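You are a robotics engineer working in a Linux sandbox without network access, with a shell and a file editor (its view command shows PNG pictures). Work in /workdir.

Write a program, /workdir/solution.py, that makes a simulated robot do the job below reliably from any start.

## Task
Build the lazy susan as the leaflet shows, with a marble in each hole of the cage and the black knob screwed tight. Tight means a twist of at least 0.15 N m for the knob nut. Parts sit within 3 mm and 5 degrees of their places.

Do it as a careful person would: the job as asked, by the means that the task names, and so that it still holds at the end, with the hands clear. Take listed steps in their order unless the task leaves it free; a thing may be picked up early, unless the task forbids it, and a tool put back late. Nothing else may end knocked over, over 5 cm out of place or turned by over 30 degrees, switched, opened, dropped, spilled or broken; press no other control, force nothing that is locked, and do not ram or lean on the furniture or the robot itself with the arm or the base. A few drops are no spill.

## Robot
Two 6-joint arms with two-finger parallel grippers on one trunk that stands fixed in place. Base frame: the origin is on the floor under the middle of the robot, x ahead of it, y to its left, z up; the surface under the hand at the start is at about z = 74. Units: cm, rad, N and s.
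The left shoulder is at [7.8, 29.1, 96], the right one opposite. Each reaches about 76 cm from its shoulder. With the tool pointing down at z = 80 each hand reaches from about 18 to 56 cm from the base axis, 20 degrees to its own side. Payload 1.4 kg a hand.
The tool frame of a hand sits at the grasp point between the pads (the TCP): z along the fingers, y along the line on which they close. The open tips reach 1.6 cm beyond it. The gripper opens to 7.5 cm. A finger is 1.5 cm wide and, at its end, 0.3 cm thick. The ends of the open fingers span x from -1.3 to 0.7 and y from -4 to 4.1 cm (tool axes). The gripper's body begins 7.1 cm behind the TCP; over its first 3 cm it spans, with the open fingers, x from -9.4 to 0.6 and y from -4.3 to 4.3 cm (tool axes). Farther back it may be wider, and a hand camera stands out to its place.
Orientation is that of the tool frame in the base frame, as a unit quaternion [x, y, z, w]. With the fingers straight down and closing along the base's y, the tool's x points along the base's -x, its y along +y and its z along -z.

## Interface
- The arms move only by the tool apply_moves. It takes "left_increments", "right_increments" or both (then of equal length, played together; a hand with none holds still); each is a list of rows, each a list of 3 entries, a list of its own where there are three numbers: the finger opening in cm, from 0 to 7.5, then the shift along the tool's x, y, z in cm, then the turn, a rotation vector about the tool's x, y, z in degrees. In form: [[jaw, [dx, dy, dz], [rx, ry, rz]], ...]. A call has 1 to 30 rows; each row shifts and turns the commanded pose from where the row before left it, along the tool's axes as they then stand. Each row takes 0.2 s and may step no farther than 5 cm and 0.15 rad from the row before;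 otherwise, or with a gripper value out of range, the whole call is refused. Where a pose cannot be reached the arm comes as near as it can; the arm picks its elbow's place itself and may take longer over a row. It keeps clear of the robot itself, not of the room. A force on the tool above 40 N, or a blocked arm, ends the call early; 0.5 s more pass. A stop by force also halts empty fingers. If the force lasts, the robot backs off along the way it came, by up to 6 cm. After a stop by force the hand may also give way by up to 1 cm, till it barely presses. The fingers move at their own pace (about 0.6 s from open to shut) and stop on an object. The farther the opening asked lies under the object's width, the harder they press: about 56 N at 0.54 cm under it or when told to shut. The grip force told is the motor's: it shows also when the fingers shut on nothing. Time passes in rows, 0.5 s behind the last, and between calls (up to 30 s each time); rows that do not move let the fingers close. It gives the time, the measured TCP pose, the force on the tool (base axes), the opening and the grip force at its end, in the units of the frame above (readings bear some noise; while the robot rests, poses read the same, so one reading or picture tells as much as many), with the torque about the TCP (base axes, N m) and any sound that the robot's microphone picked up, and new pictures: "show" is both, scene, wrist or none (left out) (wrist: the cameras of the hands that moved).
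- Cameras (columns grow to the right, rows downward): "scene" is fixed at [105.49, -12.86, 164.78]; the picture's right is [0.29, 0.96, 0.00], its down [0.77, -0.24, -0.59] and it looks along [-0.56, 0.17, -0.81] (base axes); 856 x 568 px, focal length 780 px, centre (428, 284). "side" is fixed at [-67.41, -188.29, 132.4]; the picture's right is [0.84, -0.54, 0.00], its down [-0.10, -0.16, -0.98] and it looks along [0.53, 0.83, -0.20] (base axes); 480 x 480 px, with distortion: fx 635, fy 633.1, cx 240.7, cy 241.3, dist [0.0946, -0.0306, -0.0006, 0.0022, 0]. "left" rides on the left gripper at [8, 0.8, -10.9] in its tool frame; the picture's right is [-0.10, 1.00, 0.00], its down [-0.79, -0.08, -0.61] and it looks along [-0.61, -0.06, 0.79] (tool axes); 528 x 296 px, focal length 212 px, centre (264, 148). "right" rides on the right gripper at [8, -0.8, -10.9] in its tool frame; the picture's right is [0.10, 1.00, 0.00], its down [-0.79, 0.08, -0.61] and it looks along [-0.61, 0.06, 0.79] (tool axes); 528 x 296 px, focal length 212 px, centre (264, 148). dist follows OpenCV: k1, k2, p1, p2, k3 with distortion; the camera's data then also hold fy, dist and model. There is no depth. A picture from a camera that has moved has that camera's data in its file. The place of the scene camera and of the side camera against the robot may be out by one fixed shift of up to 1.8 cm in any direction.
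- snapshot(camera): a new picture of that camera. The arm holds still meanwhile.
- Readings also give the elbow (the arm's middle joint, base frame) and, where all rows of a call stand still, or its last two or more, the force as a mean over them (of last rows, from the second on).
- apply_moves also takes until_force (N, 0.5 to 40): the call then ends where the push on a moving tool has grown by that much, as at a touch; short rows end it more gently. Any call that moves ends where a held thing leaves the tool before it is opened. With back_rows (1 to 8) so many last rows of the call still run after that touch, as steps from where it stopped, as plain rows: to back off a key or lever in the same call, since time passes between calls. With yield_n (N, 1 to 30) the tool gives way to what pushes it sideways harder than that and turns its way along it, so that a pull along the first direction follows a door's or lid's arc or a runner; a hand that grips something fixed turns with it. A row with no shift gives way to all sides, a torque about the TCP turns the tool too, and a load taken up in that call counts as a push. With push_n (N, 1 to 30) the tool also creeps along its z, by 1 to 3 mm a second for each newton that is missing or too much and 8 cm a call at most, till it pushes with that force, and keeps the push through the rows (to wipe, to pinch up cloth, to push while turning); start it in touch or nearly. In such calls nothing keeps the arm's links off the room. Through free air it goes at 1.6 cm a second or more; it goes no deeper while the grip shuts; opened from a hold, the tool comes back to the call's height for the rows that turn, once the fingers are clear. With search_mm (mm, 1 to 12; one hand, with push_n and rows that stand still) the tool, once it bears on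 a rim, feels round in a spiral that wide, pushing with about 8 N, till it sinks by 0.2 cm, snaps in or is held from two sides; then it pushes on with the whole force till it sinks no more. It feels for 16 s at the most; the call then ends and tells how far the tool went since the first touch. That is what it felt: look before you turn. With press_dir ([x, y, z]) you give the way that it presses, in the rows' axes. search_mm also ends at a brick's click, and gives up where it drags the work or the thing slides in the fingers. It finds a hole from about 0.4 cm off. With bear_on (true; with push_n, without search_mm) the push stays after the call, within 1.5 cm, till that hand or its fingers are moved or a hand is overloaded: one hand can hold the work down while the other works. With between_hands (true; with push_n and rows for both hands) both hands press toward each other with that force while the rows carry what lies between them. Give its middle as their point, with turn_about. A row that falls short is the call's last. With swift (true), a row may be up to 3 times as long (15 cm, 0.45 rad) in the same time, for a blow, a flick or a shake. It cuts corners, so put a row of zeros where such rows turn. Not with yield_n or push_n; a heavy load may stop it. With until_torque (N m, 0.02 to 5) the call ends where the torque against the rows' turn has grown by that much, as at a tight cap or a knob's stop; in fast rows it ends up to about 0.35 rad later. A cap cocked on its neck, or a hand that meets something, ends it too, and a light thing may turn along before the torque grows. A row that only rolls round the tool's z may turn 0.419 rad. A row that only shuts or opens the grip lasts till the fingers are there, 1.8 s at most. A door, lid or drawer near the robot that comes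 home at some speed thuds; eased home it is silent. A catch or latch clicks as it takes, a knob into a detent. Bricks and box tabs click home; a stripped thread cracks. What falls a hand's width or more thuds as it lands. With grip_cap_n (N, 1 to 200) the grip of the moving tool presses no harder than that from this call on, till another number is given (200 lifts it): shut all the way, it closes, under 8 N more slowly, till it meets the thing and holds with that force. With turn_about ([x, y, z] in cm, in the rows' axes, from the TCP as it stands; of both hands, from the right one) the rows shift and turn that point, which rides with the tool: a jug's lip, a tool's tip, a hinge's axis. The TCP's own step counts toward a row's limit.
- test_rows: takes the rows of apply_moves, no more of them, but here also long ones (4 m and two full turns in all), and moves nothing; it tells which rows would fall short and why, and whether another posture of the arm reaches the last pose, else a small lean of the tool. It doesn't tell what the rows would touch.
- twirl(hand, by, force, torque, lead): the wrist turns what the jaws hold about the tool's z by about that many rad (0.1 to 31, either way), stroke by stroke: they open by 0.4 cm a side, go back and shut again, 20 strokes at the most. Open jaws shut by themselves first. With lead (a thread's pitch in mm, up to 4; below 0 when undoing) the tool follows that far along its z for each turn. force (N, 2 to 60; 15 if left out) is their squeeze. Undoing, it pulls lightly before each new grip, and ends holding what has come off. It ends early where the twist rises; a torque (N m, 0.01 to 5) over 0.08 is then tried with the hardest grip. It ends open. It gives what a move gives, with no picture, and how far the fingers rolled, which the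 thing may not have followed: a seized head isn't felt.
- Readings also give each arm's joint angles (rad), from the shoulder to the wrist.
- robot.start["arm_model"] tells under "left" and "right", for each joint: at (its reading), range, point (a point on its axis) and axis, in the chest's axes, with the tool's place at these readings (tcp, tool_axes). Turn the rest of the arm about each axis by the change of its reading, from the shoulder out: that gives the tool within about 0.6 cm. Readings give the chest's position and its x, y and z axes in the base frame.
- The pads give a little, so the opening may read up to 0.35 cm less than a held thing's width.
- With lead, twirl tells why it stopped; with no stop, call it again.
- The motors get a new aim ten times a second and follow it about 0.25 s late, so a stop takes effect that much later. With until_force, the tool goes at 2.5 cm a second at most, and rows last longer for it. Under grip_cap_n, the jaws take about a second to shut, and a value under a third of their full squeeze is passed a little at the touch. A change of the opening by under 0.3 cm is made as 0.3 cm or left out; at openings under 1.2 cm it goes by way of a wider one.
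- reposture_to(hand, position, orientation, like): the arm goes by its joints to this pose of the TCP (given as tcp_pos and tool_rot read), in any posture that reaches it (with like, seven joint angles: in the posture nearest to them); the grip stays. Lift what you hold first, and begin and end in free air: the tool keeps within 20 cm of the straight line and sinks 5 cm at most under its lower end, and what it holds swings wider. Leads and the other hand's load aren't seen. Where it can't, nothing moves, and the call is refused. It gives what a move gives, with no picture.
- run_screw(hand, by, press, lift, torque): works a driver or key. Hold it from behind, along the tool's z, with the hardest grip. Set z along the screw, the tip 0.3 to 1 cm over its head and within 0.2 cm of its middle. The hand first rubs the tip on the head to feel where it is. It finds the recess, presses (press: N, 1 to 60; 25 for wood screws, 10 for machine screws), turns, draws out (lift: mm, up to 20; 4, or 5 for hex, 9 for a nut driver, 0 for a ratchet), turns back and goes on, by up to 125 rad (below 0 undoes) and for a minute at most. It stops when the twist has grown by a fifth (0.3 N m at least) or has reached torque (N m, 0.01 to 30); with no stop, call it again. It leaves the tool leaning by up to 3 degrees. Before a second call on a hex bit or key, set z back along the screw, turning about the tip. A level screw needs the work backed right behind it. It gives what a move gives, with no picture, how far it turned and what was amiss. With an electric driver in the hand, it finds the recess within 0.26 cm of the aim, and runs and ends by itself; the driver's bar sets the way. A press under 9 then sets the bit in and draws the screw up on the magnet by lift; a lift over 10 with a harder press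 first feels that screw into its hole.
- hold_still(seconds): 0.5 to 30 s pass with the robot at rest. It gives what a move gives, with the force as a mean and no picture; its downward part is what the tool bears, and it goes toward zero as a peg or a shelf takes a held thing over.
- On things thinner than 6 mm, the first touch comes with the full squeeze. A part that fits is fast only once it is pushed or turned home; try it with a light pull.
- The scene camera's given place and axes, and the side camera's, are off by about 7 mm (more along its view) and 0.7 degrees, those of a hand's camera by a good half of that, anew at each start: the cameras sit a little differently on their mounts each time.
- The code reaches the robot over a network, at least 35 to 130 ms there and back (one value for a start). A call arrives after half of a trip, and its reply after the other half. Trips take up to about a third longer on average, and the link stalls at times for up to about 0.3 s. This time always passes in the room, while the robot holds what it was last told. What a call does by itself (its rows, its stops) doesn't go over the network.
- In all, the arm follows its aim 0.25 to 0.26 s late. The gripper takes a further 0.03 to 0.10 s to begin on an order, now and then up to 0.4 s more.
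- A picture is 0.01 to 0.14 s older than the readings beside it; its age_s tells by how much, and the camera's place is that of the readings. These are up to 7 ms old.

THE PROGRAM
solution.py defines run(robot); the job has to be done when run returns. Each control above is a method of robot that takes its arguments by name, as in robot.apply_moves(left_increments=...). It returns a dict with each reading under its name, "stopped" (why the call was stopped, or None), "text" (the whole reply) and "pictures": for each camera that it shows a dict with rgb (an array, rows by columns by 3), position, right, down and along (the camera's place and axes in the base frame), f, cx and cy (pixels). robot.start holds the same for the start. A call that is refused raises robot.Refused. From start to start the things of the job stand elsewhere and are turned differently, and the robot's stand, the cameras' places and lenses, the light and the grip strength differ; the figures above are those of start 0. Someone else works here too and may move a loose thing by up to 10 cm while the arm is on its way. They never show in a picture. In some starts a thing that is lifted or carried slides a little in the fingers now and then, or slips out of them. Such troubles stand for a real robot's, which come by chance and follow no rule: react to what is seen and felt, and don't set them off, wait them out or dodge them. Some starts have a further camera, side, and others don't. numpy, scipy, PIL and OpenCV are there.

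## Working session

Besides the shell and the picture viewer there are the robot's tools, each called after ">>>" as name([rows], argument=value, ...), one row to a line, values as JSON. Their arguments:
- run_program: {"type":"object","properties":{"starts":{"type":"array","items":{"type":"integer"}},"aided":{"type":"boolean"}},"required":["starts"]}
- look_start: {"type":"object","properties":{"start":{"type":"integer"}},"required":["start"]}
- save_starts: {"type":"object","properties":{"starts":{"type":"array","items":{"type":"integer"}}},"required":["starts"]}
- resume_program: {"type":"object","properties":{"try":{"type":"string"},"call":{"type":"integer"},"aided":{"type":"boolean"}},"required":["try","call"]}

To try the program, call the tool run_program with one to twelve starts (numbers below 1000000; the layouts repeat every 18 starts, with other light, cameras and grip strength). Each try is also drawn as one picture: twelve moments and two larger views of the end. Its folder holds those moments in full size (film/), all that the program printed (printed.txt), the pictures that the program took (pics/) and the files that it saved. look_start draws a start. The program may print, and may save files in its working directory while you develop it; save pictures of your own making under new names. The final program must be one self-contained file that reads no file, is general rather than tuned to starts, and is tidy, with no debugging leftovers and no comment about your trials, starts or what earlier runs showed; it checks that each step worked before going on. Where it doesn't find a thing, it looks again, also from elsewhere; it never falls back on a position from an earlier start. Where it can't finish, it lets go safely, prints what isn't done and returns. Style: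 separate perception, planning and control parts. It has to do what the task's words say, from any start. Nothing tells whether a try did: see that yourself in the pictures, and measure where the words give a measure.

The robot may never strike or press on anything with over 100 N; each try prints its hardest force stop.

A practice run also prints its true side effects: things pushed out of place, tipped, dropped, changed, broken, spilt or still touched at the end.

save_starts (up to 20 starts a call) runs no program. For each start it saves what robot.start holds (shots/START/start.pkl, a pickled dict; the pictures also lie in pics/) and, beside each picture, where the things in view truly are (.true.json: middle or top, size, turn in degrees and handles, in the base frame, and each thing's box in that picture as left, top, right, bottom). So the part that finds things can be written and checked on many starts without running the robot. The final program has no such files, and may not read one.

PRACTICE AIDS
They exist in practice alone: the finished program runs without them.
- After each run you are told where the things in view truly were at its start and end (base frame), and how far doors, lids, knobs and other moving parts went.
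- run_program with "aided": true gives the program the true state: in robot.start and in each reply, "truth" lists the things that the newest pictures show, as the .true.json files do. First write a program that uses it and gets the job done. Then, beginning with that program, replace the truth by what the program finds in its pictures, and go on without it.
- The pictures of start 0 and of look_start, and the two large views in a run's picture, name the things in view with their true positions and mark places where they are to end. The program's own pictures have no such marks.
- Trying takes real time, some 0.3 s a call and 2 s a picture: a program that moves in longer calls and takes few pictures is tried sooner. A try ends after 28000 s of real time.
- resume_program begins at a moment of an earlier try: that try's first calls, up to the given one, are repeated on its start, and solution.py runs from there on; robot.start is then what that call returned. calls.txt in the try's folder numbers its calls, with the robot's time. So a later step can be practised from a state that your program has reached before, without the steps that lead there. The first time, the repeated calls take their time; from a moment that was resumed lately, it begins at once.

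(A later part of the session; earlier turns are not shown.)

```bash
cd /workdir; cat src/e_planning.py src/f_control.py
```

```text
# ---------------------------------------------------------------- planning

CRUISE_Z = TABLE_Z + BOLT_TIP + 1.8
# From an arm's foot: as far as it picks things up, and as far as it works from straight above.
FARTHEST, FARTHEST_WORK = 68.0, 44.5
# What comes lowest when a hand slants: the corner of the gripper's body, or the camera.
HAND_ENDS = [[-9.4, 0, -7.1], [9.5, 0, -10.5]]

# Views for learning an arm's errors: yaw from the bearing, tilt, side lean (degrees), aim to the side, distance.
CALIBRATION_VIEWS = [(0, 15, 0, 0, 33), (40, 10, 0, 0, 31), (30, 15, 0, -0.5, 31), (15, 15, 20, 0, 30),
                     (0, 35, 0, 0, 31), (-15, 15, -20, 0, 30), (-30, 15, 0, 0.5, 31), (-65, 0, 0, 0, 27),
                     (0, 0, 0, 0, 25)]
# Where to look for a bare place, from the middle of the table's near part.
SITE_VIEWS = [(0, -12, 0), (0, 12, 0), (-8, 0, 0)]
# Two rounds of views over the table: bearing (degrees), distance from the arm's foot, tilt (degrees).
SURVEY_ROUNDS = [[(-28, 23, 0), (-22, 39, 4), (25, 39, 4), (32, 23, 0)],
                 [(45, 32, 5), (0, 46, 15), (-50, 34, 5), (0, 20, -10)]]


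def lowest(tool, opening, load=None):
    """The height of the lowest point of the fingers and of what they hold."""
    points = apply(tool, np.concatenate(Fingers(opening).corners))
    if load:
        rim = load.shape.radius * circle(ALONG_X, ALONG_Y, 1, 1)[0]
        points = np.r_[points, apply(tool @ load.pose, rim)]
    return points[:, 2].min()


def backed(tool, distance):
    return tool @ make_pose([0, 0, -distance])


def gripping(thing, axes):
    """The tool pose with these axes that grips a thing."""
    grip = thing.shape.grip
    tool = make_pose(apply(thing.pose, grip.height * UP) - axes @ [-0.05, 0, grip.depth], axes)
    too_low = thing.pose[2, 3] + grip.floor - lowest(tool, grip.opening)
    return backed(tool, max(too_low, 0) / -axes[2, 2])


def surface_points(things):
    """Points on the upper rims of the things' solids."""
    rims = [apply(thing.pose, solid.outer * circle(ALONG_X, ALONG_Y, solid.outer, 0.5)[0] + solid.high * UP)
            for thing in things for solid in thing.shape.solids]
    return np.concatenate([np.zeros((0, 3)), *rims])


def collides(tool, opening, points, margin):
    """Whether any of the points lies within a margin beside the fingers, the gripper's body or its camera."""
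    x, y, z = apply(inverse(tool), points).T
    front = np.interp(z, [-4.4, 0.7, 1.6], [-4.6, -1.2, -0.3])
    thickness = np.interp(z, [-6, -4, -1.4, 1.6], [3.6, 1.8, 0.7, 0.3])
    beside = abs(y) - opening / 2
    finger = (z < 1.6) & (x > front - margin) & (x < 0.7 + margin) & (beside > -margin) & (beside < thickness + margin)
    body = (z < margin - 7.1) & (x > -9.4 - margin) & (x < 0.7 + margin) & (abs(y) < 4.5 + margin)
    camera = np.linalg.norm([x - 8, y, z + 10.9], axis=0) < 3 + margin
    return (finger | body | camera).any()


def finger_clutter(view, tool, thing):
    """How much of the way that the fingertips close along is crossed by sharp edges, such as a tray's wall."""
    shape = thing.shape
    way = np.linspace(shape.radius + 0.2, shape.grip.opening / 2 + 0.6, 12)
    points = apply(tool, [[x, side * y, z] for side in (-1, 1) for z, front in ((1.5, -0.7), (0.8, -1.3), (0, -1.9))
                          for x in np.linspace(front, 0.9, 9) for y in way])
    drum = thing._replace(shape=Shape("", [Solid(0, shape.radius, 0, shape.height)], []))
    edges = view.clutter(points, sharp_only=True) * ~view.hides(points, [drum], 0.3)
    return edges.reshape(-1, len(way)).max(1).mean()


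def crowding(model, tool, opening, points):
    """A cost for how near a tool pose comes to the points and to the robot's own body."""
    margins = ((0.1, 1.0), (0.5, 0.1), (1.0, 0.03))
    return (sum(weight * collides(tool, opening, points, margin) for margin, weight in margins)
            + sum(0.3 * (not model.clears_body(backed(tool, distance))) for distance in (0, 9.5)))


def repetition(tool, failed_yaws):
    """A cost for coming at a thing the way that has failed before."""
    return sum(0.5 * np.cos(yaw_of(tool) - yaw) ** 8 for yaw in failed_yaws)


def plan_grasp(model, thing, obstacles=(), view=None, failed_yaws=()):
    """The tool pose for gripping a thing that is within reach and clearest of what lies around; else None."""
    bearing, points, options = model.bearing(thing.pose[:3, 3]), surface_points(obstacles), []
    small = thing.shape in (MARBLE, WASHER, KNOB)
    for swing in np.arange(-105, 106, 15) * DEG if small else np.array([-15, 0, 15]) * DEG:
        for tilt in np.arange(0, 49, 4) * DEG:
            sideways = thing.shape is MARBLE and tilt < 17 * DEG
            tool = gripping(thing, tool_axes(bearing, tilt, swing) if sideways else tool_axes(bearing + swing, tilt))
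            if model.reaches(raised(tool, 2.5)):
                cost = 0.06 * abs(swing) + 0.15 * tilt + 0.2 * tilt * abs(swing)
                cost += crowding(model, tool, thing.shape.grip.opening, points) + repetition(tool, failed_yaws)
                options.append((cost + (0.6 * finger_clutter(view, tool, thing) if view and small else 0), tool))
                break
    return min(options, key=lambda option: option[0])[1] if options else None


def cheapest_slanted(model, options, floor):
    """Of (cost, tool pose) pairs, the cheapest pose in reach whose body and camera keep well over the floor."""
    for _, tool in sorted(options, key=lambda option: option[0]):
        way = [raised(tool, 2.5)] + [backed(tool, distance) for distance in (0, 2.5, 5, 7)]
        if apply(tool, HAND_ENDS)[:, 2].min() > floor + 1.5 and all(
                model.clears_body(moved(pose, -1.5 * ALONG_X)) and model.reaches(pose, 1.0) for pose in way):
            return tool
    return None


def top_toward(thing, direction):
    """The direction of that top end of a toppled part which points the most this way."""
    return max(thing.shape.tops @ thing.pose[:3, :3].T, key=lambda top: top @ direction)


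def plan_slanted_grasp(model, thing, obstacles, failed_yaws):
    """A grasp across a toppled part that comes from its top's side as far as it can, so as to stand it up."""
    points, options = surface_points(obstacles), []
    for yaw in model.bearing(thing.pose[:3, 3]) + np.arange(-108, 109, 6) * DEG:
        for tilt in np.arange(-32, 49, 8) * DEG:
            tool = gripping(thing, tool_axes(yaw, tilt))
            top = top_toward(thing, -tool[:3, 2])
            # The closing fingers turn a long part square to them.
            skew = abs(top @ tool[:3, 1])
            if skew < (0.8 if len(thing.shape.tops) > 1 else 0.3):
                cost = max(top @ tool[:3, 2], -0.6) + skew + 0.1 * abs(tilt) + repetition(tool, failed_yaws)
                options.append((cost + crowding(model, tool, thing.shape.grip.opening, points), tool))
    return cheapest_slanted(model, options, thing.pose[2, 3])


def plan_set_down(model, load, deck, obstacles):
    """The tool pose that stands a toppled load on a deck round the bolt, or else lays it there to be stood next."""
    top, outward, points, options = top_toward(load, -UP), model.outward(deck), surface_points(obstacles), []
    middle, standing = apply(load.pose, load.shape.grip.height * UP), np.arctan2(-top[0], -top[2])
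    for tilt in standing + np.array([0, -90, 90]) * DEG:
        height = Toppled.MIDDLE if tilt == standing else load.shape.part.radius
        for yaw in model.bearing(deck) + np.arange(-90, 91, 15) * DEG:
            axes = tool_axes(yaw, tilt)
            for way in circle(ALONG_X, ALONG_Y, 1, 1)[0]:
                tool = make_pose(deck + 6.2 * way + height * UP - axes @ middle, axes)
                cost = 0.2 * axes[:, 2] @ way - axes @ top @ (2 * UP + 0.3 * (way - outward))
                cost -= 0.3 * way @ outward * (tilt != standing)
                options.append((cost + crowding(model, tool, load.shape.grip.opening, points), tool))
    return cheapest_slanted(model, options, TABLE_Z + 1)


def carrying(load, target, yaw):
    """The tool pose, of about this yaw, that brings a held part to the target pose."""
    spin = yaw - yaw_of(target @ inverse(load.pose))
    return target @ upright(0, spin) @ inverse(load.pose)


def in_reach(model, pose):
    """The pose, drawn toward the arm's foot or pushed off the robot's body as far as it takes to get there."""
    outward = model.outward(pose[:3, 3])
    way = -outward if model.clears_body(pose) else unit(outward + ALONG_X)
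    shifted = (moved(pose, k * way) for k in range(13))
    return next((p for p in shifted if model.clears_body(p) and model.reaches(p, 0.7)), pose)


def glide(start, goal):
    """Poses along a straight line, turning about the vertical the way that doesn't wind the wrist up."""
    spin = yaw_of(goal) - yaw_of(start)
    rest = difference(moved(goal, 0, -spin * UP), start)
    count = int(max(np.linalg.norm(rest[:3]) / 3.0, abs(spin) / 0.13, np.linalg.norm(rest[3:]) / 0.13)) + 1
    return [moved(moved(start, f * rest[:3], f * rest[3:]), 0, f * spin * UP) for f in np.arange(1, count + 1) / count]


def route(model, start, goal, opening, load, height):
    """Poses that go up to a clear height, across and down to the goal."""
    def clear(pose):
        return in_reach(model, raised(pose, max(height - lowest(pose, opening, load), 0)))

    first, last = clear(start), clear(goal)
    return glide(start, first) + [clear(pose) for pose in glide(first, last)] + glide(last, goal)


def viewpoint(model, target, swing, tilt, lean, aside, distance):
    """A tool pose from which the camera shows the target above the fingers; None if there is none in reach."""
    for k in (0, 1, -1, 2, -2, 3, -3, 4):
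        axes = tool_axes(model.bearing(target) + swing * DEG, (tilt + 6 * k) * DEG) @ rotation([lean * DEG, 0, 0])
        eye = target - (distance + 2 * max(k, 0)) * axes @ model.mount[:3, :3] @ unit(np.array([aside, -0.25, 1]))
        tool = make_pose(eye - axes @ model.mount[:3, 3], axes)
        if lowest(tool, 7.5) > CRUISE_Z and model.clears_body(tool) and model.reaches(tool):
            return tool
    return None


def survey_poses(model, views):
    poses = [make_pose(model.foot * [1, 1, 0] + rotation(bearing * DEG * UP) @ [distance, 0, TABLE_Z + 21],
                       tool_axes(bearing * DEG, tilt * DEG)) for bearing, distance, tilt in views]
    return [pose for pose in poses if model.clears_body(pose) and model.reaches(pose, 0.5)]


def rest_pose(model, centre):
    """A pose out of the other hand's way, from which the camera shows the place of the work."""
    place = np.array([27.0, centre[1] + 33 * np.sign(model.foot[1]), TABLE_Z + 23])
    yaw = model.bearing(place) + np.clip(heading(centre - place) - model.bearing(place), -70 * DEG, 70 * DEG)
    return make_pose(place, tool_axes(yaw, 22 * DEG))


def choose_site(views, base, feet):
    """A bare place on the table for the base, where both hands reach it from straight above."""
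    spots = grid((ALONG_X, 14, 0.25), (ALONG_Y, 14, 0.25))
    radii = np.linalg.norm(spots, axis=1)
    weights = np.interp(radii, [10.3, 10.4, 14], [0.05, 0.004, 0])

    def cost(site):
        points = site + spots
        shown = np.array([view.shows(points, dark=True) & ~view.hides(points, [base], 1.2) for view in views])
        clutter = (0.01 + (shown * [view.clutter(points) for view in views]).sum(0)) / (0.1 + shown.sum(0))
        clutter *= apart(points.T, base.pose[:3, 3]) > 11
        distances = np.array([apart(site, foot) for foot in feet])
        return weights @ clutter + 0.1 * (np.maximum(distances - 39, 0) ** 2).sum()

    middle = np.mean(feet, 0) * [1, 1, 0] + [29, 0, TABLE_Z]
    sites = middle + grid((ALONG_X, 5, 1), (ALONG_Y, 12, 1.5))
    return min((site for site in sites if max(apart(site, foot) for foot in feet) < FARTHEST_WORK - 1), key=cost)


# ---------------------------------------------------------------- control

TOUCH_N = 10.0
STIFFNESS = 30.0  # N for each cm that the command lies beyond a touch
OUT_OF_REACH = "out of reach"


def askew(turn):
    """Whether a turn that is missing matters to a round part."""
    return np.linalg.norm(turn * [1, 1, 0.4]) > 1.3 * DEG


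class Mishap(Exception):
    """A step went wrong in a way that another attempt may mend."""


class Hand:
    """Moves one arm to true poses, works its fingers and takes its pictures.

    In `touched` it notes, by name, where each part last was between its fingers.
    """

    def __init__(self, robot, side, touched):
        self.robot, self.side, self.reply, self.touched = robot, side, robot.start, touched
        picture = robot.start["pictures"][side]
        axes = Rotation.from_matrix(np.array([picture["right"], picture["down"], picture["along"]]).T).as_matrix()
        self.given_mount = inverse(self.reading) @ make_pose(picture["position"], axes)
        self.model = ArmModel(robot.start, side, self.given_mount)
        self.mounts = []
        self.aim, self.opening = self.reading, min(self.read("grip_width"), 7.5)
        self.load = self.taken_at = self.stop = None

    def read(self, name):
        return self.reply[f"{self.side}_{name}"]

    @property
    def reading(self):
        return make_pose(self.read("tcp_pos"), Rotation.from_quat(self.read("tool_rot")).as_matrix())

    @property
    def joints(self):
        return np.array(self.read("joint angles"))[JOINTS]

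    @property
    def pose(self):
        return self.model.true_tool(self.joints, self.reading)

    @property
    def push(self):
        """How hard the tool presses down."""
        return self.reply.get(f"{self.side}_mean force", self.read("ft_force"))[2]

    def send(self, aims=(), still=1, step=3.0, **options):
        """Commands these poses, then some still rows; returns why the arm stopped early, if it did."""
        rows = []
        for aim in aims:
            change = difference(aim, self.aim)
            count = int(max(np.linalg.norm(change[:3]) / step, np.linalg.norm(change[3:]) / 0.145)) + 1
            for _ in range(count):
                shift, turn = (change / count).reshape(2, 3)
                axes = self.aim[:3, :3]
                rows.append([self.opening, (shift @ axes).tolist(), (turn @ axes / DEG).tolist()])
                self.aim = moved(self.aim, shift, turn)
        rows += [[self.opening, [0, 0, 0], [0, 0, 0]]] * still
        for first in range(0, len(rows), 30):
            self.reply = self.robot.apply_moves(**{f"{self.side}_increments": rows[first:first + 30]}, **options)
            self.stop = self.reply["stopped"] or (OUT_OF_REACH if OUT_OF_REACH in self.reply["text"] else None)
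            if self.stop:
                self.aim = self.reading
                break
        if self.load:
            shape = self.load.shape
            self.touched[shape.name] = self.pose[:3, 3]
            if self.read("grip_width") < 0.6 * shape.grip.width:
                self.load = None
                raise Mishap(f"the {shape.name} slipped out of the fingers")
        return self.stop

    def follow(self, poses, **options):
        """Goes through true poses, keeping the lead that the command has over the arm."""
        aims, joints = [], self.joints
        for pose in poses:
            reading, joints = self.model.as_read(pose, joints)
            if joints is None:
                raise Mishap(f"a pose is out of the {self.side} arm's reach")
            aims.append(moved(self.aim, *difference(reading, self.reading).reshape(2, 3)))
        return self.send(aims, **options)

    def move(self, goal, **options):
        if self.follow(glide(self.pose, goal), **options) and not self.is_near(goal):
            raise Mishap(f"the {self.side} arm stopped: {self.stop}")

    def travel(self, goal, height=CRUISE_Z):
        """Goes to a pose, or as near as the arm reaches, over everything that is lower than the height."""
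        goal = in_reach(self.model, goal)
        for _ in range(2):
            poses = route(self.model, self.pose, goal, self.read("grip_width"), self.load, height)
            if not self.follow(poses, step=3.2) or self.is_near(goal):
                return
            if self.stop != OUT_OF_REACH:
                break
        raise Mishap(f"the {self.side} arm stopped: {self.stop}")

    def is_near(self, goal):
        """Whether the arm, at the edge of its reach, has got near enough to a pose."""
        return self.stop == OUT_OF_REACH and np.linalg.norm(difference(goal, self.pose)[:3]) < 3

    @property
    def foot(self):
        """The pose that fine moves steer, in the tool frame: that of the held part, or else the tool's own."""
        return self.load.pose if self.load else np.eye(4)

    def miss(self, goal):
        return difference(goal @ self.foot, self.pose @ self.foot)

    def swing(self, shift):
        return self.model.swing(self.joints, (self.reading @ self.foot)[:3, 3], shift)

    def nudge(self, shift, turn=(0, 0, 0), step=1.0):
        return self.send([moved(self.aim @ self.foot, shift, turn) @ inverse(self.foot)], step=step)

    def creep(self, shift):
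        """Shifts by the big joints alone: they follow finely, whereas those of the wrist stick and slip."""
        return self.nudge(shift, self.swing(shift), step=0.5)

    def settle(self, goal, tolerance=0.1):
        """Works off what the soft joints leave between the tool and a goal close by."""
        for _ in range(7):
            shift, turn = self.miss(goal).reshape(2, 3)
            if np.linalg.norm(shift) < tolerance and not askew(turn) or self.push > TOUCH_N:
                break
            if askew(turn - self.swing(shift)):
                self.nudge(0.9 * shift, 0.8 * turn)
            else:
                self.creep(0.9 * shift)

    def advance(self, goal, direction=-UP, step=0.5, force=TOUCH_N, finely=False):
        """Steps along a line to the goal, or till the tool presses with this force; returns the way left."""
        for _ in range(40):
            shift, turn = self.miss(goal).reshape(2, 3)
            left = shift @ direction
            if left < 0.05 or self.push > force or self.stop not in (None, OUT_OF_REACH):
                break
            across, along = 0.6 * (shift - left * direction), min(step, left + 0.03) * direction
            if finely:
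                self.creep(across + along)
            else:
                self.nudge(across + along, self.swing(across) + 0.6 * turn * askew(turn), step=0.4)
        return left

    def ease(self):
        """Takes the push off the tool without lifting it."""
        for _ in range(5):
            if self.push < 5:
                break
            self.nudge(min((self.push - 2) / (1.3 * STIFFNESS), 0.5) * UP)

    def open(self, opening):
        self.load = None
        if opening != self.opening:
            self.opening = opening
            self.send(still=3)

    def shut(self, force):
        """Closes the fingers; returns how wide they stay."""
        self.opening = 0.0
        self.send(still=3, grip_cap_n=force)
        return self.read("grip_width")

    def look(self, learn_mount=False):
        """A view from where the hand is; open fingers in it can tell where the camera sits against them."""
        self.send(show="wrist")
        if not self.load and np.linalg.norm(difference(self.aim, self.reading)[3:]) > 2 * DEG:
            self.aim = self.reading
        picture, opening = self.reply["pictures"][self.side], self.read("grip_width")
        if learn_mount:
            self.mounts.append(measure_mount(picture, opening, self.given_mount))
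            offsets, supports = (np.array(field) for field in zip(*self.mounts))
            if supports.max() > 0.7:
                offset = np.median(offsets[supports > supports.max() - 0.1], 0)
                self.model.mount = moved(self.given_mount, *offset.reshape(2, 3))
        camera, slope = self.model.correct(self.joints, self.reading)
        doubt = slope @ self.model.covariance @ slope.T + spread(0.1, 0.1, 0.2 * DEG, 0.2 * DEG)
        return View(picture, camera, doubt, self.pose, opening)

    def look_from(self, poses):
        """Views from each of these poses; None stands for one that is out of reach."""
        views = []
        for pose in poses:
            if pose is not None:
                self.travel(pose)
                views.append(self.look())
        return views

    def carried(self):
        """What the fingers hold, in the base frame."""
        return [self.load._replace(pose=self.pose @ self.load.pose)] if self.load else []
```

```bash
cd /workdir; sed -n 1,400p src/g_job.py
```

```text
# ---------------------------------------------------------------- the job

# How high over the table each part's foot meets the post that it fits closely.
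ENTRIES = {BUSH: BOLT_TIP, CAGE: 7.5, TOP: 7.5, WASHER: BOLT_TIP, KNOB: BOLT_TIP}
# Offsets from a post's axis to try in turn; each list follows a fresh measurement.
PROBES = [[radius * rotation(2 * np.pi * k / count * UP)[0] for radius, count in rings for k in range(count)]
          for rings in ([(0, 2), (0.18, 5)], [(0, 1), (0.15, 4), (0.32, 9)], [(0, 1), (0.22, 6), (0.45, 12)])]
# The height at which a ledge in the cage's bore meets the bush; the tight fit begins a little lower.
CAGE_LEDGE = 6.6
# Held at a steeper tilt than this, a long part is pushed out of line between the pads.
STEEPEST = 38 * DEG
THREAD_START, THREAD_PITCH = 9.15, 0.125
STROKE_FROM, STROKE_TO = 36 * DEG, -72 * DEG
# In N m: about what the wrist's friction reads as, and how far beyond that the knob is turned.
FREE_TWIST, TIGHT_TWIST = 0.08, 0.35
ATTEMPTS = 5
# How far from where it left the fingers a part is looked for on its side.
ROLL = 24.0
# The support that tells a marble from a round blue patch on something else.
CERTAIN = 0.85


class Unfinished(Exception):
    """The job can't be carried on."""


class Job:
    """Knows what lies where and what is built so far, and takes the leaflet's steps in turn."""

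    def __init__(self, robot):
        self.touched, self.sources = {}, {}
        self.hands = [Hand(robot, side, self.touched) for side in ("right", "left")]
        self.loose, self.parts, self.filled, self.failed_yaws = [], [], [], []
        self.stack = self.site = self.watched = None
        self.busy, self.knob_on = self.hands[0], False
        self.centre = np.mean([hand.model.foot for hand in self.hands], 0) * [1, 1, 0] + [34, 0, TABLE_Z]
        self.landmarks = 0

    def steps(self):
        return [("setting the base within reach", self.place_base),
                ("the bush on the bolt", lambda: self.add(BUSH)),
                ("the cage on the bush", lambda: self.add(CAGE)),
                ("a marble in each hole", self.fill_cage),
                ("the top on all six marbles", lambda: self.repeat(self.close_cage)),
                ("the washer on the bolt", lambda: self.add(WASHER)),
                ("the knob screwed tight", self.fasten_knob)]

    # Hands

    def other(self, hand):
        return self.hands[hand is self.hands[0]]

    def nearest(self, thing):
        return min(self.hands, key=lambda hand: apart(hand.model.foot, thing.pose[:3, 3]))

    def rest(self, hand):
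        goal = rest_pose(hand.model, self.stack.pose[:3, 3] if self.stack else self.centre)
        if np.linalg.norm(difference(goal, hand.pose)[:3]) > 4:
            hand.travel(goal)

    def work_with(self, hand):
        self.rest(self.other(hand))
        return hand

    def let_go(self):
        """Puts back what a hand still holds and draws the hands up."""
        for hand in self.hands:
            try:
                if hand.load:
                    self.put_back(hand)
            except Mishap as further:
                print(f"Also: {further}.")
            if hand.opening == 0:
                hand.open(6.5)
            rise = CRUISE_Z - lowest(hand.pose, hand.opening)
            if rise > 1:
                hand.nudge(2 * UP)
                hand.nudge((rise - 2) * UP, step=3.0)

    def withdraw(self):
        self.let_go()
        for hand in self.hands:
            try:
                self.rest(hand)
            except Mishap as mishap:
                print(f"Also: {mishap}.")

    def put_back(self, hand):
        thing, grasp = hand.load, hand.taken_at
        hand.travel(raised(grasp, 2.5))
        hand.advance(raised(grasp, -0.3))
        self.release(hand)
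        self.loose.append(at_rest(thing._replace(pose=grasp @ thing.pose), 0.5))

    # Finding things

    def is_loose(self, thing):
        """Whether a sighting is of something within reach and over the table that isn't seated in the stack."""
        place = thing.pose[:3, 3]
        if apart(self.nearest(thing).model.foot, place) > FARTHEST:
            return False
        if not self.stack:
            return True
        on_base = apart(place, self.stack.pose[:3, 3]) < BASE.radius
        seats = [apply(self.stack.pose, [*hole, 0]) for hole in [(0, 0)] + self.filled * (thing.shape is MARBLE)]
        return place[2] > TABLE_Z + (1.3 if on_base else -0.5) and min(apart(place, seat) for seat in seats) > 1.8

    def note(self, thing):
        twins = [other for other in self.loose if other.shape is thing.shape
                 and apart(other.pose[:3, 3], thing.pose[:3, 3]) < 1.6 * thing.shape.radius]
        if all(thing.support > twin.support for twin in twins):
            self.forget(twins)
            self.loose.append(at_rest(thing, 0.5))

    def forget(self, things):
        self.loose = [thing for thing in self.loose if not any(thing is other for other in things)]

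    def deck(self):
        """The middle of the stack's uppermost flat face."""
        height = SEATS[TOP] + TOP.solids[0].high if TOP in self.parts else 2.4 if CAGE in self.parts else 2.0
        return apply(self.stack.pose, height * UP)

    def survey(self, hand, poses, shapes):
        """Looks over the table and over the stack's deck for things of these shapes."""
        self.work_with(hand).open(7.5)
        for pose in poses:
            hand.travel(pose)
            view, blockers = hand.look(), [self.stack] if self.stack else []
            for shape in shapes:
                ahead = view.eye + 18 * hand.model.outward(view.eye)
                place, reach = (self.touched[shape.name], ROLL) if isinstance(shape, Toppled) else (ahead, 42)
                found = scan(view, shape, np.r_[place[:2], TABLE_Z + 0.5], reach, blockers=blockers)
                if self.stack and shape.radius < 3:
                    found += scan(view, shape, self.deck(), 9)
                for thing in filter(self.is_loose, found):
                    self.note(thing)

    def candidates(self, part):
        """Yields the places where such a part may stand or lie, the likeliest first, and looks round for more."""
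        shapes, hands = stances(part) if part.name in self.touched else [part], (self.busy, self.other(self.busy))
        searches = [(hand, survey_poses(hand.model, views)) for views in SURVEY_ROUNDS for hand in hands]
        for search in [None, *searches]:
            if search:
                self.survey(*search, shapes)
            least = 0.0 if search is searches[-1] else 0.7
            while likely := [thing for thing in self.loose if thing.shape in shapes and thing.support > least]:
                best = max(likely, key=lambda thing: thing.support)
                self.forget([best])
                yield best

    def obstacles(self):
        sure = [thing for thing in self.loose if thing.support > 0.7 and not isinstance(thing.shape, Toppled)]
        return sure + ([self.stack] if self.stack else [])

    def see_stack(self, hand, view, stack, reach=12.0, added=()):
        """The stack as a view shows it, standing on the table about where it was; None if it doesn't show."""
        shape = assembly([*self.parts, *added], self.filled)
        guess = Thing(shape, on_table(stack.pose), spread(0.3, 0.05, 0.2 * DEG, 10 * DEG))
        return find_again(view, guess, reach, hand.carried() + self.other(hand).carried(),
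                          lambda found: abs(found.pose[2, 3] - TABLE_Z) < 1.2)

    def search_stack(self, hand):
        for looker in (hand, self.other(hand)):
            self.rest(looker)
        for looker in (self.other(hand), hand):
            found = self.see_stack(looker, looker.look(), self.stack, 24.0)
            if found:
                self.stack = found
                return
        raise Mishap("the stack isn't to be seen")

    def is_astray(self):
        place = self.stack.pose[:3, 3]
        return apart(place, self.site) > 3 or any(apart(place, hand.model.foot) > FARTHEST_WORK for hand in self.hands)

    def go_over_stack(self, hand, pose_over, anywhere=False):
        """Brings a hand to its pose over the stack, which has to be on its site; returns the view from there."""
        for _ in range(5):
            if self.is_astray() and not anywhere:
                self.restore_stack(self.other(hand))
                self.work_with(hand)
            hand.travel(pose_over(), CRUISE_Z - 1)
            view, before = hand.look(), self.stack
            found = self.see_stack(hand, view, before)
            if not found:
                self.search_stack(hand)
                continue
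            self.stack = found
            if apart(found.pose[:3, 3], before.pose[:3, 3]) < 2:
                return view
        raise Mishap("the stack isn't where it was seen")

    def restore_stack(self, hand):
        """Carries a stack that has been moved back to its site, by the end of its bolt."""
        def grasp():
            pose = plan_grasp(hand.model, self.stack)
            if pose is None:
                raise Mishap("the stack is out of reach")
            return pose

        self.work_with(hand).open(BASE.grip.opening)
        self.stack = self.stack._replace(shape=assembly(self.parts, self.filled))
        self.go_over_stack(hand, lambda: backed(grasp(), 7), anywhere=True)
        self.grasp(hand, at_rest(self.stack), grasp())
        hand.move(raised(hand.pose, 2), step=0.4)
        self.set_on_site(hand, 1.0)

    def set_on_site(self, hand, clearance):
        """Carries the base, with what is on it, this high over the table to the site and sets it down."""
        goal = moved(hand.taken_at, (self.site - (hand.taken_at @ hand.load.pose)[:3, 3]) * [1, 1, 0])
        hand.travel(raised(goal, 2), TABLE_Z + clearance)
        if hand.advance(raised(goal, -1.5), step=0.5, force=4) > 3:
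            raise Mishap("the base came down on something")
        pose = upright(self.site, heading((hand.pose @ hand.load.pose)[:3, 0]))
        self.stack = Thing(assembly(self.parts, self.filled), pose, spread(1, 0.05, DEG, 5 * DEG))
        self.release(hand)

    def calibrate(self, hand, base):
        """Learns an arm's errors from views of the base; returns the base as that arm then sees it."""
        self.work_with(hand).open(7.5)
        seen, self.landmarks = 0, self.landmarks + 1
        for viewing in CALIBRATION_VIEWS:
            pose = viewpoint(hand.model, apply(base.pose, 2 * UP), *viewing)
            if pose is None:
                continue
            hand.travel(pose)
            view = hand.look(learn_mount=True)
            found = find_again(view, base._replace(covariance=spread(0.7 if seen else 2, 0.05, 0.1 * DEG, DEG)))
            if not found:
                continue
            self.landmarks += seen > 1 and apart(found.pose[:3, 3], base.pose[:3, 3]) > 2.5
            in_camera = inverse(view.camera) @ found.pose
            hand.model.learn(Sighting(hand.joints, hand.reading, in_camera, found.covariance, self.landmarks))
            place = apply(hand.pose @ hand.model.mount, in_camera[:3, 3])
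            base, seen = at_rest(found._replace(pose=on_table(make_pose(place)))), seen + 1
        if seen < 4:
            raise Mishap("the base didn't show in enough views")
        return base

    # Picking up and putting down

    def inspect(self, thing):
        """Looks at a candidate from near by; returns the hand, the thing and its grasp, or None if it isn't there."""
        for _ in range(3):
            hand = self.nearest(thing)
            grasp = plan_grasp(hand.model, thing, self.obstacles())
            if grasp is None:
                return None
            self.work_with(hand).open(thing.shape.grip.opening)
            hand.travel(backed(grasp, 9.5))
            view, before = hand.look(), thing
            thing = find_again(view, before, wanted=self.is_loose)
            if not thing:
                return None
            self.forget([other for other in self.loose if apart(other.pose[:3, 3], thing.pose[:3, 3]) < 1.5])
            thing = at_rest(thing)
            if apart(thing.pose[:3, 3], before.pose[:3, 3]) < 2.5:
                grasp = plan_grasp(hand.model, thing, self.obstacles(), view, self.failed_yaws)
                return None if grasp is None else (hand, thing, grasp)
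        return None

    def grasp(self, hand, thing, grasp, blockers=()):
        """Closes the fingers on a thing that has just been seen from near by."""
        grip, name, toppled = thing.shape.grip, thing.shape.name, isinstance(thing.shape, Toppled)
        if abs(yaw_of(grasp) - yaw_of(hand.pose)) > 10 * DEG:
            hand.move(backed(grasp, 7))
        hand.move(backed(grasp, 3.3), step=1.5)
        seen = recognise(hand.look(), thing, blockers)
        if not (seen or toppled):
            self.loose.append(thing)
            raise Mishap(f"the {name} is no longer where it was")
        thing = (seen or thing) if toppled else at_rest(seen)
        grasp, self.touched[name] = gripping(thing, grasp[:3, :3]), thing.pose[:3, 3]
        hand.settle(backed(grasp, 2.8), 0.25)
        if hand.advance(grasp, grasp[:3, 2], 0.8) > (1.4 if toppled else 0.4):
            self.failed_yaws.append(yaw_of(grasp))
            self.loose.append(thing)
            raise Mishap(f"the fingers met something beside the {name}")
        hand.ease()
        if abs(hand.shut(grip.force) - grip.width) > 0.35:
            self.loose.append(thing)
            raise Mishap(f"the fingers didn't close on the {name}")
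        held = inverse(hand.pose) @ thing.pose
        held[1, 3] -= apply(held, grip.height * UP)[1]
        hand.load, hand.taken_at, self.failed_yaws, self.busy = thing._replace(pose=held), hand.pose, [], hand

    def fetch(self, part, prepare=None):
        """Finds such a part and lifts it upright; returns the hand that holds it."""
        for thing in islice(self.candidates(part), 25):
            fell_here = part.name in self.touched and apart(thing.pose[:3, 3], self.touched[part.name]) < ROLL
            if thing.shape is not part or fell_here and part in TOPPLED:
                thing = self.examine(part, thing)
            if thing and thing.shape is not part:
                self.stand_up(thing)
            elif thing:
                if prepare:
                    prepare(thing)
                if found := self.inspect(thing):
                    return self.pick_up(*found)
        raise Unfinished(f"no {part.name} is to be found within reach")

    def pick_up(self, hand, thing, grasp):
        self.grasp(hand, thing, grasp)
        self.sources[thing.shape] = thing
        hand.move(raised(hand.pose, 2.5), step=0.6)
        return hand

    def examine(self, part, thing):
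        """Looks from several sides at a part that may have toppled; returns it as it lies, or None."""
        hand, place = self.work_with(self.nearest(thing)), thing.pose[:3, 3]
        hand.open(7.5)
        views = hand.look_from(viewpoint(hand.model, place + UP, swing, 0, 0, 0, 26) for swing in (-55, 0, 55))
        self.forget([other for other in self.loose if other.shape in stances(part)
                     and apart(other.pose[:3, 3], place) < 3])
        found = find_stance(views, part, place)
        return found if found and self.is_loose(found) else None

    def stand_up(self, thing):
        """Picks a toppled part up, turns it toward upright and leaves it on the stack's deck."""
        hand, part = self.nearest(thing), thing.shape.part
        grasp = plan_slanted_grasp(hand.model, thing, self.obstacles(), self.failed_yaws)
        if grasp is None:
            return
        self.work_with(hand).open(thing.shape.grip.opening)
        hand.travel(backed(grasp, 7))
        self.pick_up(hand, thing, grasp)
        pose = plan_set_down(hand.model, hand.load, self.deck(), self.obstacles())
        if pose is None:
            raise Mishap(f"there is no room to stand the {part.name} up")
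        hand.travel(self.overlook(hand))
        self.set_on_deck(hand, part, pose, 1.5)

    def grip_from_above(self, hand):
        """Stands the held part on the near side of the stack's deck, and picks it up anew from there."""
        def stand():
            place = self.deck() - 6.2 * hand.model.outward(self.deck())
            return carrying(hand.load, upright(place), hand.model.bearing(place))

        part = hand.load.shape
        self.check_load(hand, self.go_over_stack(hand, lambda: raised(stand(), BOLT_TIP)))
        self.set_on_deck(hand, part, stand(), 0.4)
        return self.fetch(part)

    def set_on_deck(self, hand, part, pose, slack):
        """Lowers the load till it touches the deck, at most `slack` beyond this pose, and lets go."""
        hand.travel(raised(pose, 2.5), CRUISE_Z + 1)
        hand.settle(raised(pose, 2), 0.3)
        hand.advance(raised(pose, -slack), step=0.3, force=7)
        load = hand.carried()[0]
        place = apply(load.pose, load.shape.grip.height * UP)
        self.release(hand)
        self.loose.append(at_rest(Thing(part, upright(np.r_[place[:2], self.deck()[2]]), load.covariance, 1.0)))

    def release(self, hand, opening=None):
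        hand.ease()
        hand.open(opening or hand.load.shape.grip.opening)
        hand.move(raised(hand.pose, 2.5), step=1.0)

    def check_load(self, hand, view):
        load = measure_load(view, hand.load)
        if not load and hand.load.shape is not MARBLE:
            raise Mishap(f"the {hand.load.shape.name} doesn't sit right in the fingers")
        hand.load = load or hand.load

    def review_load(self, hand):
        """Measures anew how a part lies in the fingers, since it may have slid in them."""
        hand.load = measure_load(hand.look(), hand.load) or hand.load

    # The steps

    def repeat(self, attempt, count=ATTEMPTS):
        """Makes attempts till one tells that its step is done."""
        for _ in range(count):
            try:
                if attempt():
                    return
            except Mishap as mishap:
                print(f"Trying again: {mishap}.")
                self.let_go()
        raise Unfinished(f"{count} attempts weren't enough")

    def place_base(self):
        for hand in self.hands:
            hand.open(7.5)
            self.rest(hand)
        self.repeat(self.move_base)
        self.repeat(self.learn_site)
        for hand in self.hands[::-1]:
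            self.survey(hand, survey_poses(hand.model, SURVEY_ROUNDS[0]), list(SEATS))

    def move_base(self):
        """Carries the base by its bolt to where both hands can work over it."""
        base = next(self.candidates(BASE), None)
        if not base:
            raise Unfinished("no base is to be found within reach")
        hand = self.nearest(base)
        if not hand.model.sightings:
            base = self.calibrate(hand, base)
        views = hand.look_from(viewpoint(hand.model, self.centre + offset, 0, 12, 0, 0, 35) for offset in SITE_VIEWS)
        self.site = choose_site(views, base, [each.model.foot for each in self.hands])
```

```bash
cd /workdir; sed -n 401,760p src/g_job.py
```

```text
        self.loose = [base]
        self.set_on_site(self.fetch(BASE), 6.0)
        return True

    def learn_site(self):
        """Calibrates both arms on the base where it now stands, and ties their frames together there."""
        first, second = self.busy, self.other(self.busy)
        by_first = self.stack = self.calibrate(first, self.stack._replace(shape=BASE))
        self.stack = self.calibrate(second, by_first)
        again = self.see_stack(first, self.work_with(first).look(), by_first)
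        if not again or apart(again.pose[:3, 3], by_first.pose[:3, 3]) > 1.5:
            raise Mishap("the base didn't stay where it was")
        second.model.origin += (by_first.pose - self.stack.pose)[:3, 3]
        self.stack = by_first
        return True

    def over_bolt(self, hand, load, height):
        """The tool pose that holds a part over the bolt with its foot at this height over the table."""
        yaw = hand.model.bearing(self.stack.pose[:3, 3]) + (STROKE_FROM if load.shape is KNOB else 0)
        return carrying(load, self.stack.pose @ make_pose(height * UP), yaw)

    def preview(self, thing):
        """Measures the stack with an empty hand from where a wide part will hide it, and from the other hand."""
        hand = self.nearest(thing)
        grasp = plan_grasp(hand.model, thing)
        if grasp is not None:
            load = thing._replace(pose=inverse(grasp) @ thing.pose)
            self.work_with(hand).open(7.5)
            self.go_over_stack(hand, lambda: self.over_bolt(hand, load, BOLT_TIP + 1.8))
            self.watched = self.see_stack(self.other(hand), self.other(hand).look(), self.stack)

    def line_up(self, hand):
        """Holds the part over the bolt, with both freshly measured."""
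        def hover():
            return self.over_bolt(hand, hand.load, BOLT_TIP + 1.8)

        if hand.load.shape.radius < 2:
            view = self.go_over_stack(hand, hover)
        else:
            hand.travel(hover(), CRUISE_Z - 1)
            watcher, before = self.other(hand), self.watched or self.stack
            view = watcher.look()
            self.watched = tracked(view, before, self.see_stack(watcher, view, before, 18.0), hand.carried())
            shift = (self.watched.pose - before.pose)[:3, 3] * [1, 1, 0]
            if np.linalg.norm(shift) > 0.25:
                self.stack = self.stack._replace(pose=moved(self.stack.pose, shift))
                if self.is_astray():
                    raise Mishap("the stack has been moved")
                hand.move(hover())
            view = hand.look()
        if hand.load.shape is KNOB:
            # From higher up, the top's dark rim lies right behind the knob's outline.
            hand.settle(self.over_bolt(hand, hand.load, BOLT_TIP + 0.8), 0.2)
            view = hand.look()
        self.check_load(hand, view)

    def foot_height(self, hand):
        return (hand.pose @ hand.load.pose)[2, 3] - self.stack.pose[2, 3]

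    def probe(self, hand, rim, offset):
        """Lowers the held part at the end of its post, this far off the axis; returns where its foot stops."""
        def at(height):
            return moved(self.over_bolt(hand, hand.load, rim + height), offset)

        hand.settle(at(0.4), 0.07)
        hand.advance(at(-0.35), step=0.2, force=9, finely=True)
        hand.advance(at(-0.9), step=0.25, force=9)
        return self.foot_height(hand)

    def lift_off(self, hand):
        hand.creep((0.45 + max(hand.push, 0) / STIFFNESS) * UP)

    def thread(self, hand):
        """Gets the held part's hole onto its post, probing round about if it comes down on the post's end."""
        part = hand.load.shape
        for offsets in PROBES:
            rim, depth = ENTRIES[part], 0.6
            self.line_up(hand)
            hand.settle(self.over_bolt(hand, hand.load, BOLT_TIP + 1.2), 0.2)
            hand.advance(self.over_bolt(hand, hand.load, rim + 0.5))
            if part is KNOB:
                # The knob sinks too little for the camera's height to tell, so the bolt's end is felt first.
                rim, depth = self.probe(hand, rim, 0.7 * hand.pose[:3, 1] * [1, 1, 0]), 0.25
                self.lift_off(hand)
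            for offset in offsets:
                height = self.probe(hand, rim, offset)
                if height < rim - depth:
                    return
                if height > rim + 0.7:
                    break
                self.lift_off(hand)
                if part.radius > 2:
                    self.review_load(hand)
            hand.move(raised(hand.pose, BOLT_TIP + 1.5 - self.foot_height(hand)), step=0.6)
        raise Mishap(f"the {part.name} didn't go onto its post")

    def play(self, hand):
        """Offsets from the post's axis round the one that the held part has now, beginning toward the arm."""
        foot = (hand.pose @ hand.load.pose - self.stack.pose)[:3, 3] * [1, 1, 0]
        inward = -0.15 * hand.model.outward(self.stack.pose[:3, 3])
        return [foot + rotation(turn * DEG * UP) @ inward for turn in (0, 60, -60, 0, 120, -120)]

    def pass_ledge(self, hand):
        """Feels the cage lightly down to its tight fit, so that it isn't pressed crooked on the ledge."""
        for offset in self.play(hand):
            if self.foot_height(hand) < CAGE_LEDGE - 0.3 or self.probe(hand, CAGE_LEDGE, offset) < CAGE_LEDGE - 0.15:
                return
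            self.lift_off(hand)
            self.review_load(hand)

    def press_home(self, hand):
        """Slides the part down its post and lets go; where it catches, it is lifted, set straight and shifted."""
        part = hand.load.shape
        if part is CAGE:
            self.pass_ledge(hand)
        for offset, firmest in zip(self.play(hand), range(24, 36, 2)):
            goal = raised(hand.pose, SEATS[part] - 0.3 - self.foot_height(hand))
            if hand.advance(raised(goal, 0.8), force=firmest if part is CAGE else 20) < 0.3:
                hand.advance(goal, step=0.3, force=firmest + 4 if part is CAGE else TOUCH_N)
                break
            self.lift_off(hand)
            self.review_load(hand)
            hand.settle(moved(self.over_bolt(hand, hand.load, self.foot_height(hand)), offset), 0.07)
        self.stack = self.stack._replace(pose=on_table(hand.pose @ hand.load.pose))
        self.release(hand)

    def post(self, part):
        """What of the stack stands up through a part."""
        return self.stack._replace(shape=assembly([BUSH] if part in (CAGE, TOP) else []))

    def on_post(self, view, part):
        """The part as it shows on the stack's axis, seated or higher up; None if it isn't there."""
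        doubt = spread(0.1, 0.35, (3 if part.radius > 2 else 0.5) * DEG, 10 * DEG)
        guesses = [Thing(part, self.stack.pose @ make_pose(height * UP), doubt)
                   for height in np.arange(SEATS[part], BOLT_TIP + 0.5, 1.0)]
        found = [thing for thing in (recognise(view, guess, [self.post(part)]) for guess in guesses) if thing]
        return max(found, key=lambda thing: thing.support, default=None)

    def overlook(self, hand):
        """A pose from which a hand sees the whole stack."""
        pose = viewpoint(hand.model, apply(self.stack.pose, 4 * UP), 0, 8, 0, 0, 25)
        if pose is None:
            raise Mishap(f"the stack is out of the {hand.side} hand's reach")
        return pose

    def look_on_post(self, part):
        """Looks from one side and then from the other; returns the hand that sees the part there, and the part."""
        for hand in (self.busy, self.other(self.busy)):
            self.work_with(hand).open(part.grip.opening)
            hand.travel(self.overlook(hand))
            view = hand.look()
            seen = self.on_post(view, part)
            if not seen and (stack := self.see_stack(hand, view, self.stack, added=[part])):
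                self.stack = self.stack._replace(pose=stack.pose)
                seen = self.on_post(view, part)
            if seen:
                return hand, seen
        return None, None

    def add(self, part):
        """Sets a part on the stack and sees that it sits in its place."""
        threaded = False

        def attempt():
            nonlocal threaded
            hand, seen = self.look_on_post(part) if threaded else (None, None)
            if seen and seen.pose[2, 3] - TABLE_Z < SEATS[part] + 0.35 + 2 * np.sqrt(seen.covariance[2, 2]):
                self.parts.append(part)
                self.stack = Thing(assembly(self.parts, self.filled), on_table(seen.pose), self.stack.covariance)
                return True
            if seen:
                self.grasp(hand, leaning(seen), plan_grasp(hand.model, seen), [self.post(part)])
                self.review_load(hand)
            else:
                hand = self.fetch(part, self.preview if part.radius > 2 else None)
                if part is BUSH and -hand.pose[2, 2] < np.cos(STEEPEST):
                    hand = self.grip_from_above(hand)
                threaded = True
                self.thread(hand)
            self.press_home(hand)
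            return False

        self.repeat(attempt, ATTEMPTS + 1)

    def fill_cage(self):
        self.repeat(self.add_marble, len(HOLES) + 2 * ATTEMPTS)

    def count_marbles(self, hand):
        hand.open(7.5)
        view = self.go_over_stack(hand, lambda: self.overlook(hand))
        self.filled = filled_holes(view, self.stack, self.filled)
        self.stack = self.stack._replace(shape=assembly(self.parts, self.filled))

    def add_marble(self):
        """Counts the marbles in the cage, and adds one if a hole is empty."""
        self.count_marbles(self.work_with(self.busy))
        if len(self.filled) == len(HOLES):
            return True
        hand = self.fetch(MARBLE)
        hole = max((hole for hole in HOLES if hole not in self.filled),
                   key=lambda hole: apart(apply(self.stack.pose, [*hole, 0]), hand.model.foot))

        def marble_at(hole, height):
            return Thing(MARBLE, self.stack.pose @ make_pose([*hole, height]), None)

        def drop_pose():
            neighbours = [marble_at(other, SEATS[MARBLE]) for other in self.filled]
            pose = plan_grasp(hand.model, marble_at(hole, SEATS[CAGE] + 0.71), [self.stack, *neighbours])
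            if pose is None:
                raise Mishap("a hole of the cage is out of reach")
            return pose

        counted = self.stack
        self.check_load(hand, self.go_over_stack(hand, lambda: raised(drop_pose(), 8.5)))
        if abs(difference(self.stack.pose, counted.pose)[5]) > 15 * DEG:
            raise Mishap("the cage has turned since its marbles were counted")
        pose = drop_pose()
        miss = marble_at(hole, 0).pose[:3, 3] - apply(pose @ hand.load.pose, [0, 0, MARBLE.height / 2])
        pose = moved(pose, miss * [1, 1, 0])
        hand.move(raised(pose, 2.5), step=1.5)
        hand.settle(raised(pose, 2.2), 0.2)
        hand.advance(pose, step=0.8)
        hand.settle(pose, 0.15)
        if np.linalg.norm(hand.miss(pose)[:2]) > 0.6:
            raise Mishap("the marble didn't get over its hole")
        self.release(hand, 3.2)
        self.filled.append(hole)
        return False

    def close_cage(self):
        """Sets the top on the full cage, and takes it off again if a marble is then found outside."""
        if TOP not in self.parts:
            self.fill_cage()
            self.add(TOP)
        if self.finds_stray_marble():
            print("Trying again: a marble has jumped out of the cage.")
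            self.repeat(self.take_off_top)
            self.parts.remove(TOP)
            self.filled, self.stack = [], self.stack._replace(shape=assembly(self.parts))
        return TOP in self.parts

    def finds_stray_marble(self):
        self.forget([thing for thing in self.loose if thing.shape is MARBLE])
        for hand in (self.other(self.busy), self.busy):
            self.survey(hand, survey_poses(hand.model, SURVEY_ROUNDS[0]), [MARBLE])
        near_by = (self.inspect(thing) for thing in self.loose if thing.shape is MARBLE and thing.support > CERTAIN)
        return any(thing.support > CERTAIN for _, thing, _ in filter(None, near_by))

    def take_off_top(self):
        """Takes the top back to where it was found, gripped as it was there; returns whether it was off already."""
        source, (_, top) = self.sources[TOP], self.look_on_post(TOP)
        if not top:
            return True
        hand = self.work_with(self.nearest(source))
        home = plan_grasp(hand.model, source)
        if home is None:
            raise Mishap("there is no place to set the top down")
        grasp = self.over_bolt(hand, source._replace(pose=inverse(home) @ source.pose), SEATS[TOP])
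        hand.open(TOP.grip.opening)
        hand.travel(backed(grasp, 7))
        self.grasp(hand, leaning(top), grasp, [self.post(TOP)])
        hand.taken_at = home
        hand.advance(raised(hand.pose, BOLT_TIP - SEATS[TOP]), UP, step=0.3)
        self.put_back(hand)
        return False

    def fasten_knob(self):
        self.repeat(self.screw_knob)
        self.parts.append(KNOB)

    def screw_knob(self):
        """Sets the knob on the bolt unless it stands there, and turns it stroke by stroke till it is tight."""
        hand, knob = self.busy, None
        if self.knob_on:
            knob = self.on_post(self.go_over_stack(self.work_with(hand), lambda: self.overlook(hand)), KNOB)
        if knob:
            height = knob.pose[2, 3] - self.stack.pose[2, 3]
            hand.open(6.5)
            hand.travel(raised(self.knob_grip(hand, height, STROKE_TO), 4))
            hand.move(self.knob_grip(hand, height, STROKE_TO), step=1.0)
        else:
            hand, height = self.fetch(KNOB), THREAD_START
            self.thread(hand)
            hand.ease()
            self.knob_on = True
        twists = [FREE_TWIST] * 3
        for _ in range(36):
            if not hand.load:
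                self.regrip_knob(hand, height)
            tight = self.stroke(hand, twists)
            hand.open(6.5)
            height = max(height + THREAD_PITCH * (STROKE_TO - STROKE_FROM) / (2 * np.pi), SEATS[KNOB])
            if tight:
                hand.move(raised(hand.pose, 4), step=1.0)
                knob = self.on_post(self.go_over_stack(hand, lambda: self.overlook(hand)), KNOB)
                return knob is not None and knob.pose[2, 3] - self.stack.pose[2, 3] < SEATS[KNOB] + 0.5
        raise Mishap("the knob doesn't get tight")

    def knob_grip(self, hand, height, swing):
        knob = Thing(KNOB, levelled(self.stack.pose @ make_pose(height * UP)), None)
        return gripping(knob, tool_axes(hand.model.bearing(knob.pose[:3, 3]) + swing, 0))

    def regrip_knob(self, hand, height):
        """Turns the open hand back, a little too far so that the joints' play is taken up, and grips again."""
        hand.move(self.knob_grip(hand, height, STROKE_FROM + 20 * DEG))
        hand.move(self.knob_grip(hand, height, STROKE_FROM + 10 * DEG))
        knob = Thing(KNOB, self.stack.pose @ make_pose(height * UP), None)
        stack = recognise(hand.look(), at_rest(self.stack), [knob])
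        if not stack:
            raise Mishap("the stack isn't where it was")
        self.stack = stack
        grasp = self.knob_grip(hand, height, STROKE_FROM)
        hand.move(grasp)
        hand.settle(grasp, 0.2)
        if abs(hand.shut(KNOB.grip.force) - KNOB.grip.width) > 0.35:
            raise Mishap("the fingers didn't close on the knob")

    def stroke(self, hand, twists):
        """Turns the gripped knob clockwise as far as a stroke goes; returns whether it got tight."""
        start, axis = hand.pose, make_pose(apply(self.stack.pose, BOLT_TIP * UP))
        if hand.load:
            axis, hand.load = make_pose((start @ hand.load.pose)[:3, 3]), None

        def turned(angle):
            return axis @ upright(THREAD_PITCH * angle / (2 * np.pi) * UP, angle) @ inverse(axis) @ start

        for part in np.split(np.arange(1, 19) / 18 * (STROKE_TO - STROKE_FROM), 3):
            stop = hand.follow([turned(angle) for angle in part], still=2, until_torque=0.3)
            twists.append(hand.read("torque")[2])
            free = np.median(twists)
            if stop or twists[-1] > free + 0.6 * TIGHT_TWIST:
                for _ in range(8):
                    if hand.read("torque")[2] > free + TIGHT_TWIST:
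                        break
                    hand.follow([turned(yaw_of(hand.pose) - yaw_of(start) - 2 * DEG)], still=2)
                if hand.read("torque")[2] > free + 0.7 * TIGHT_TWIST:
                    return True
        return False


def run(robot):
    job = Job(robot)
    steps = job.steps()
    try:
        while steps:
            steps[0][1]()
            steps.pop(0)
        print("The lazy susan is built.")
    except (Unfinished, Mishap, robot.Refused) as reason:
        print(f"Stopped: {reason}. Not done: {', '.join(name for name, _ in steps)}.")
    job.withdraw()
```

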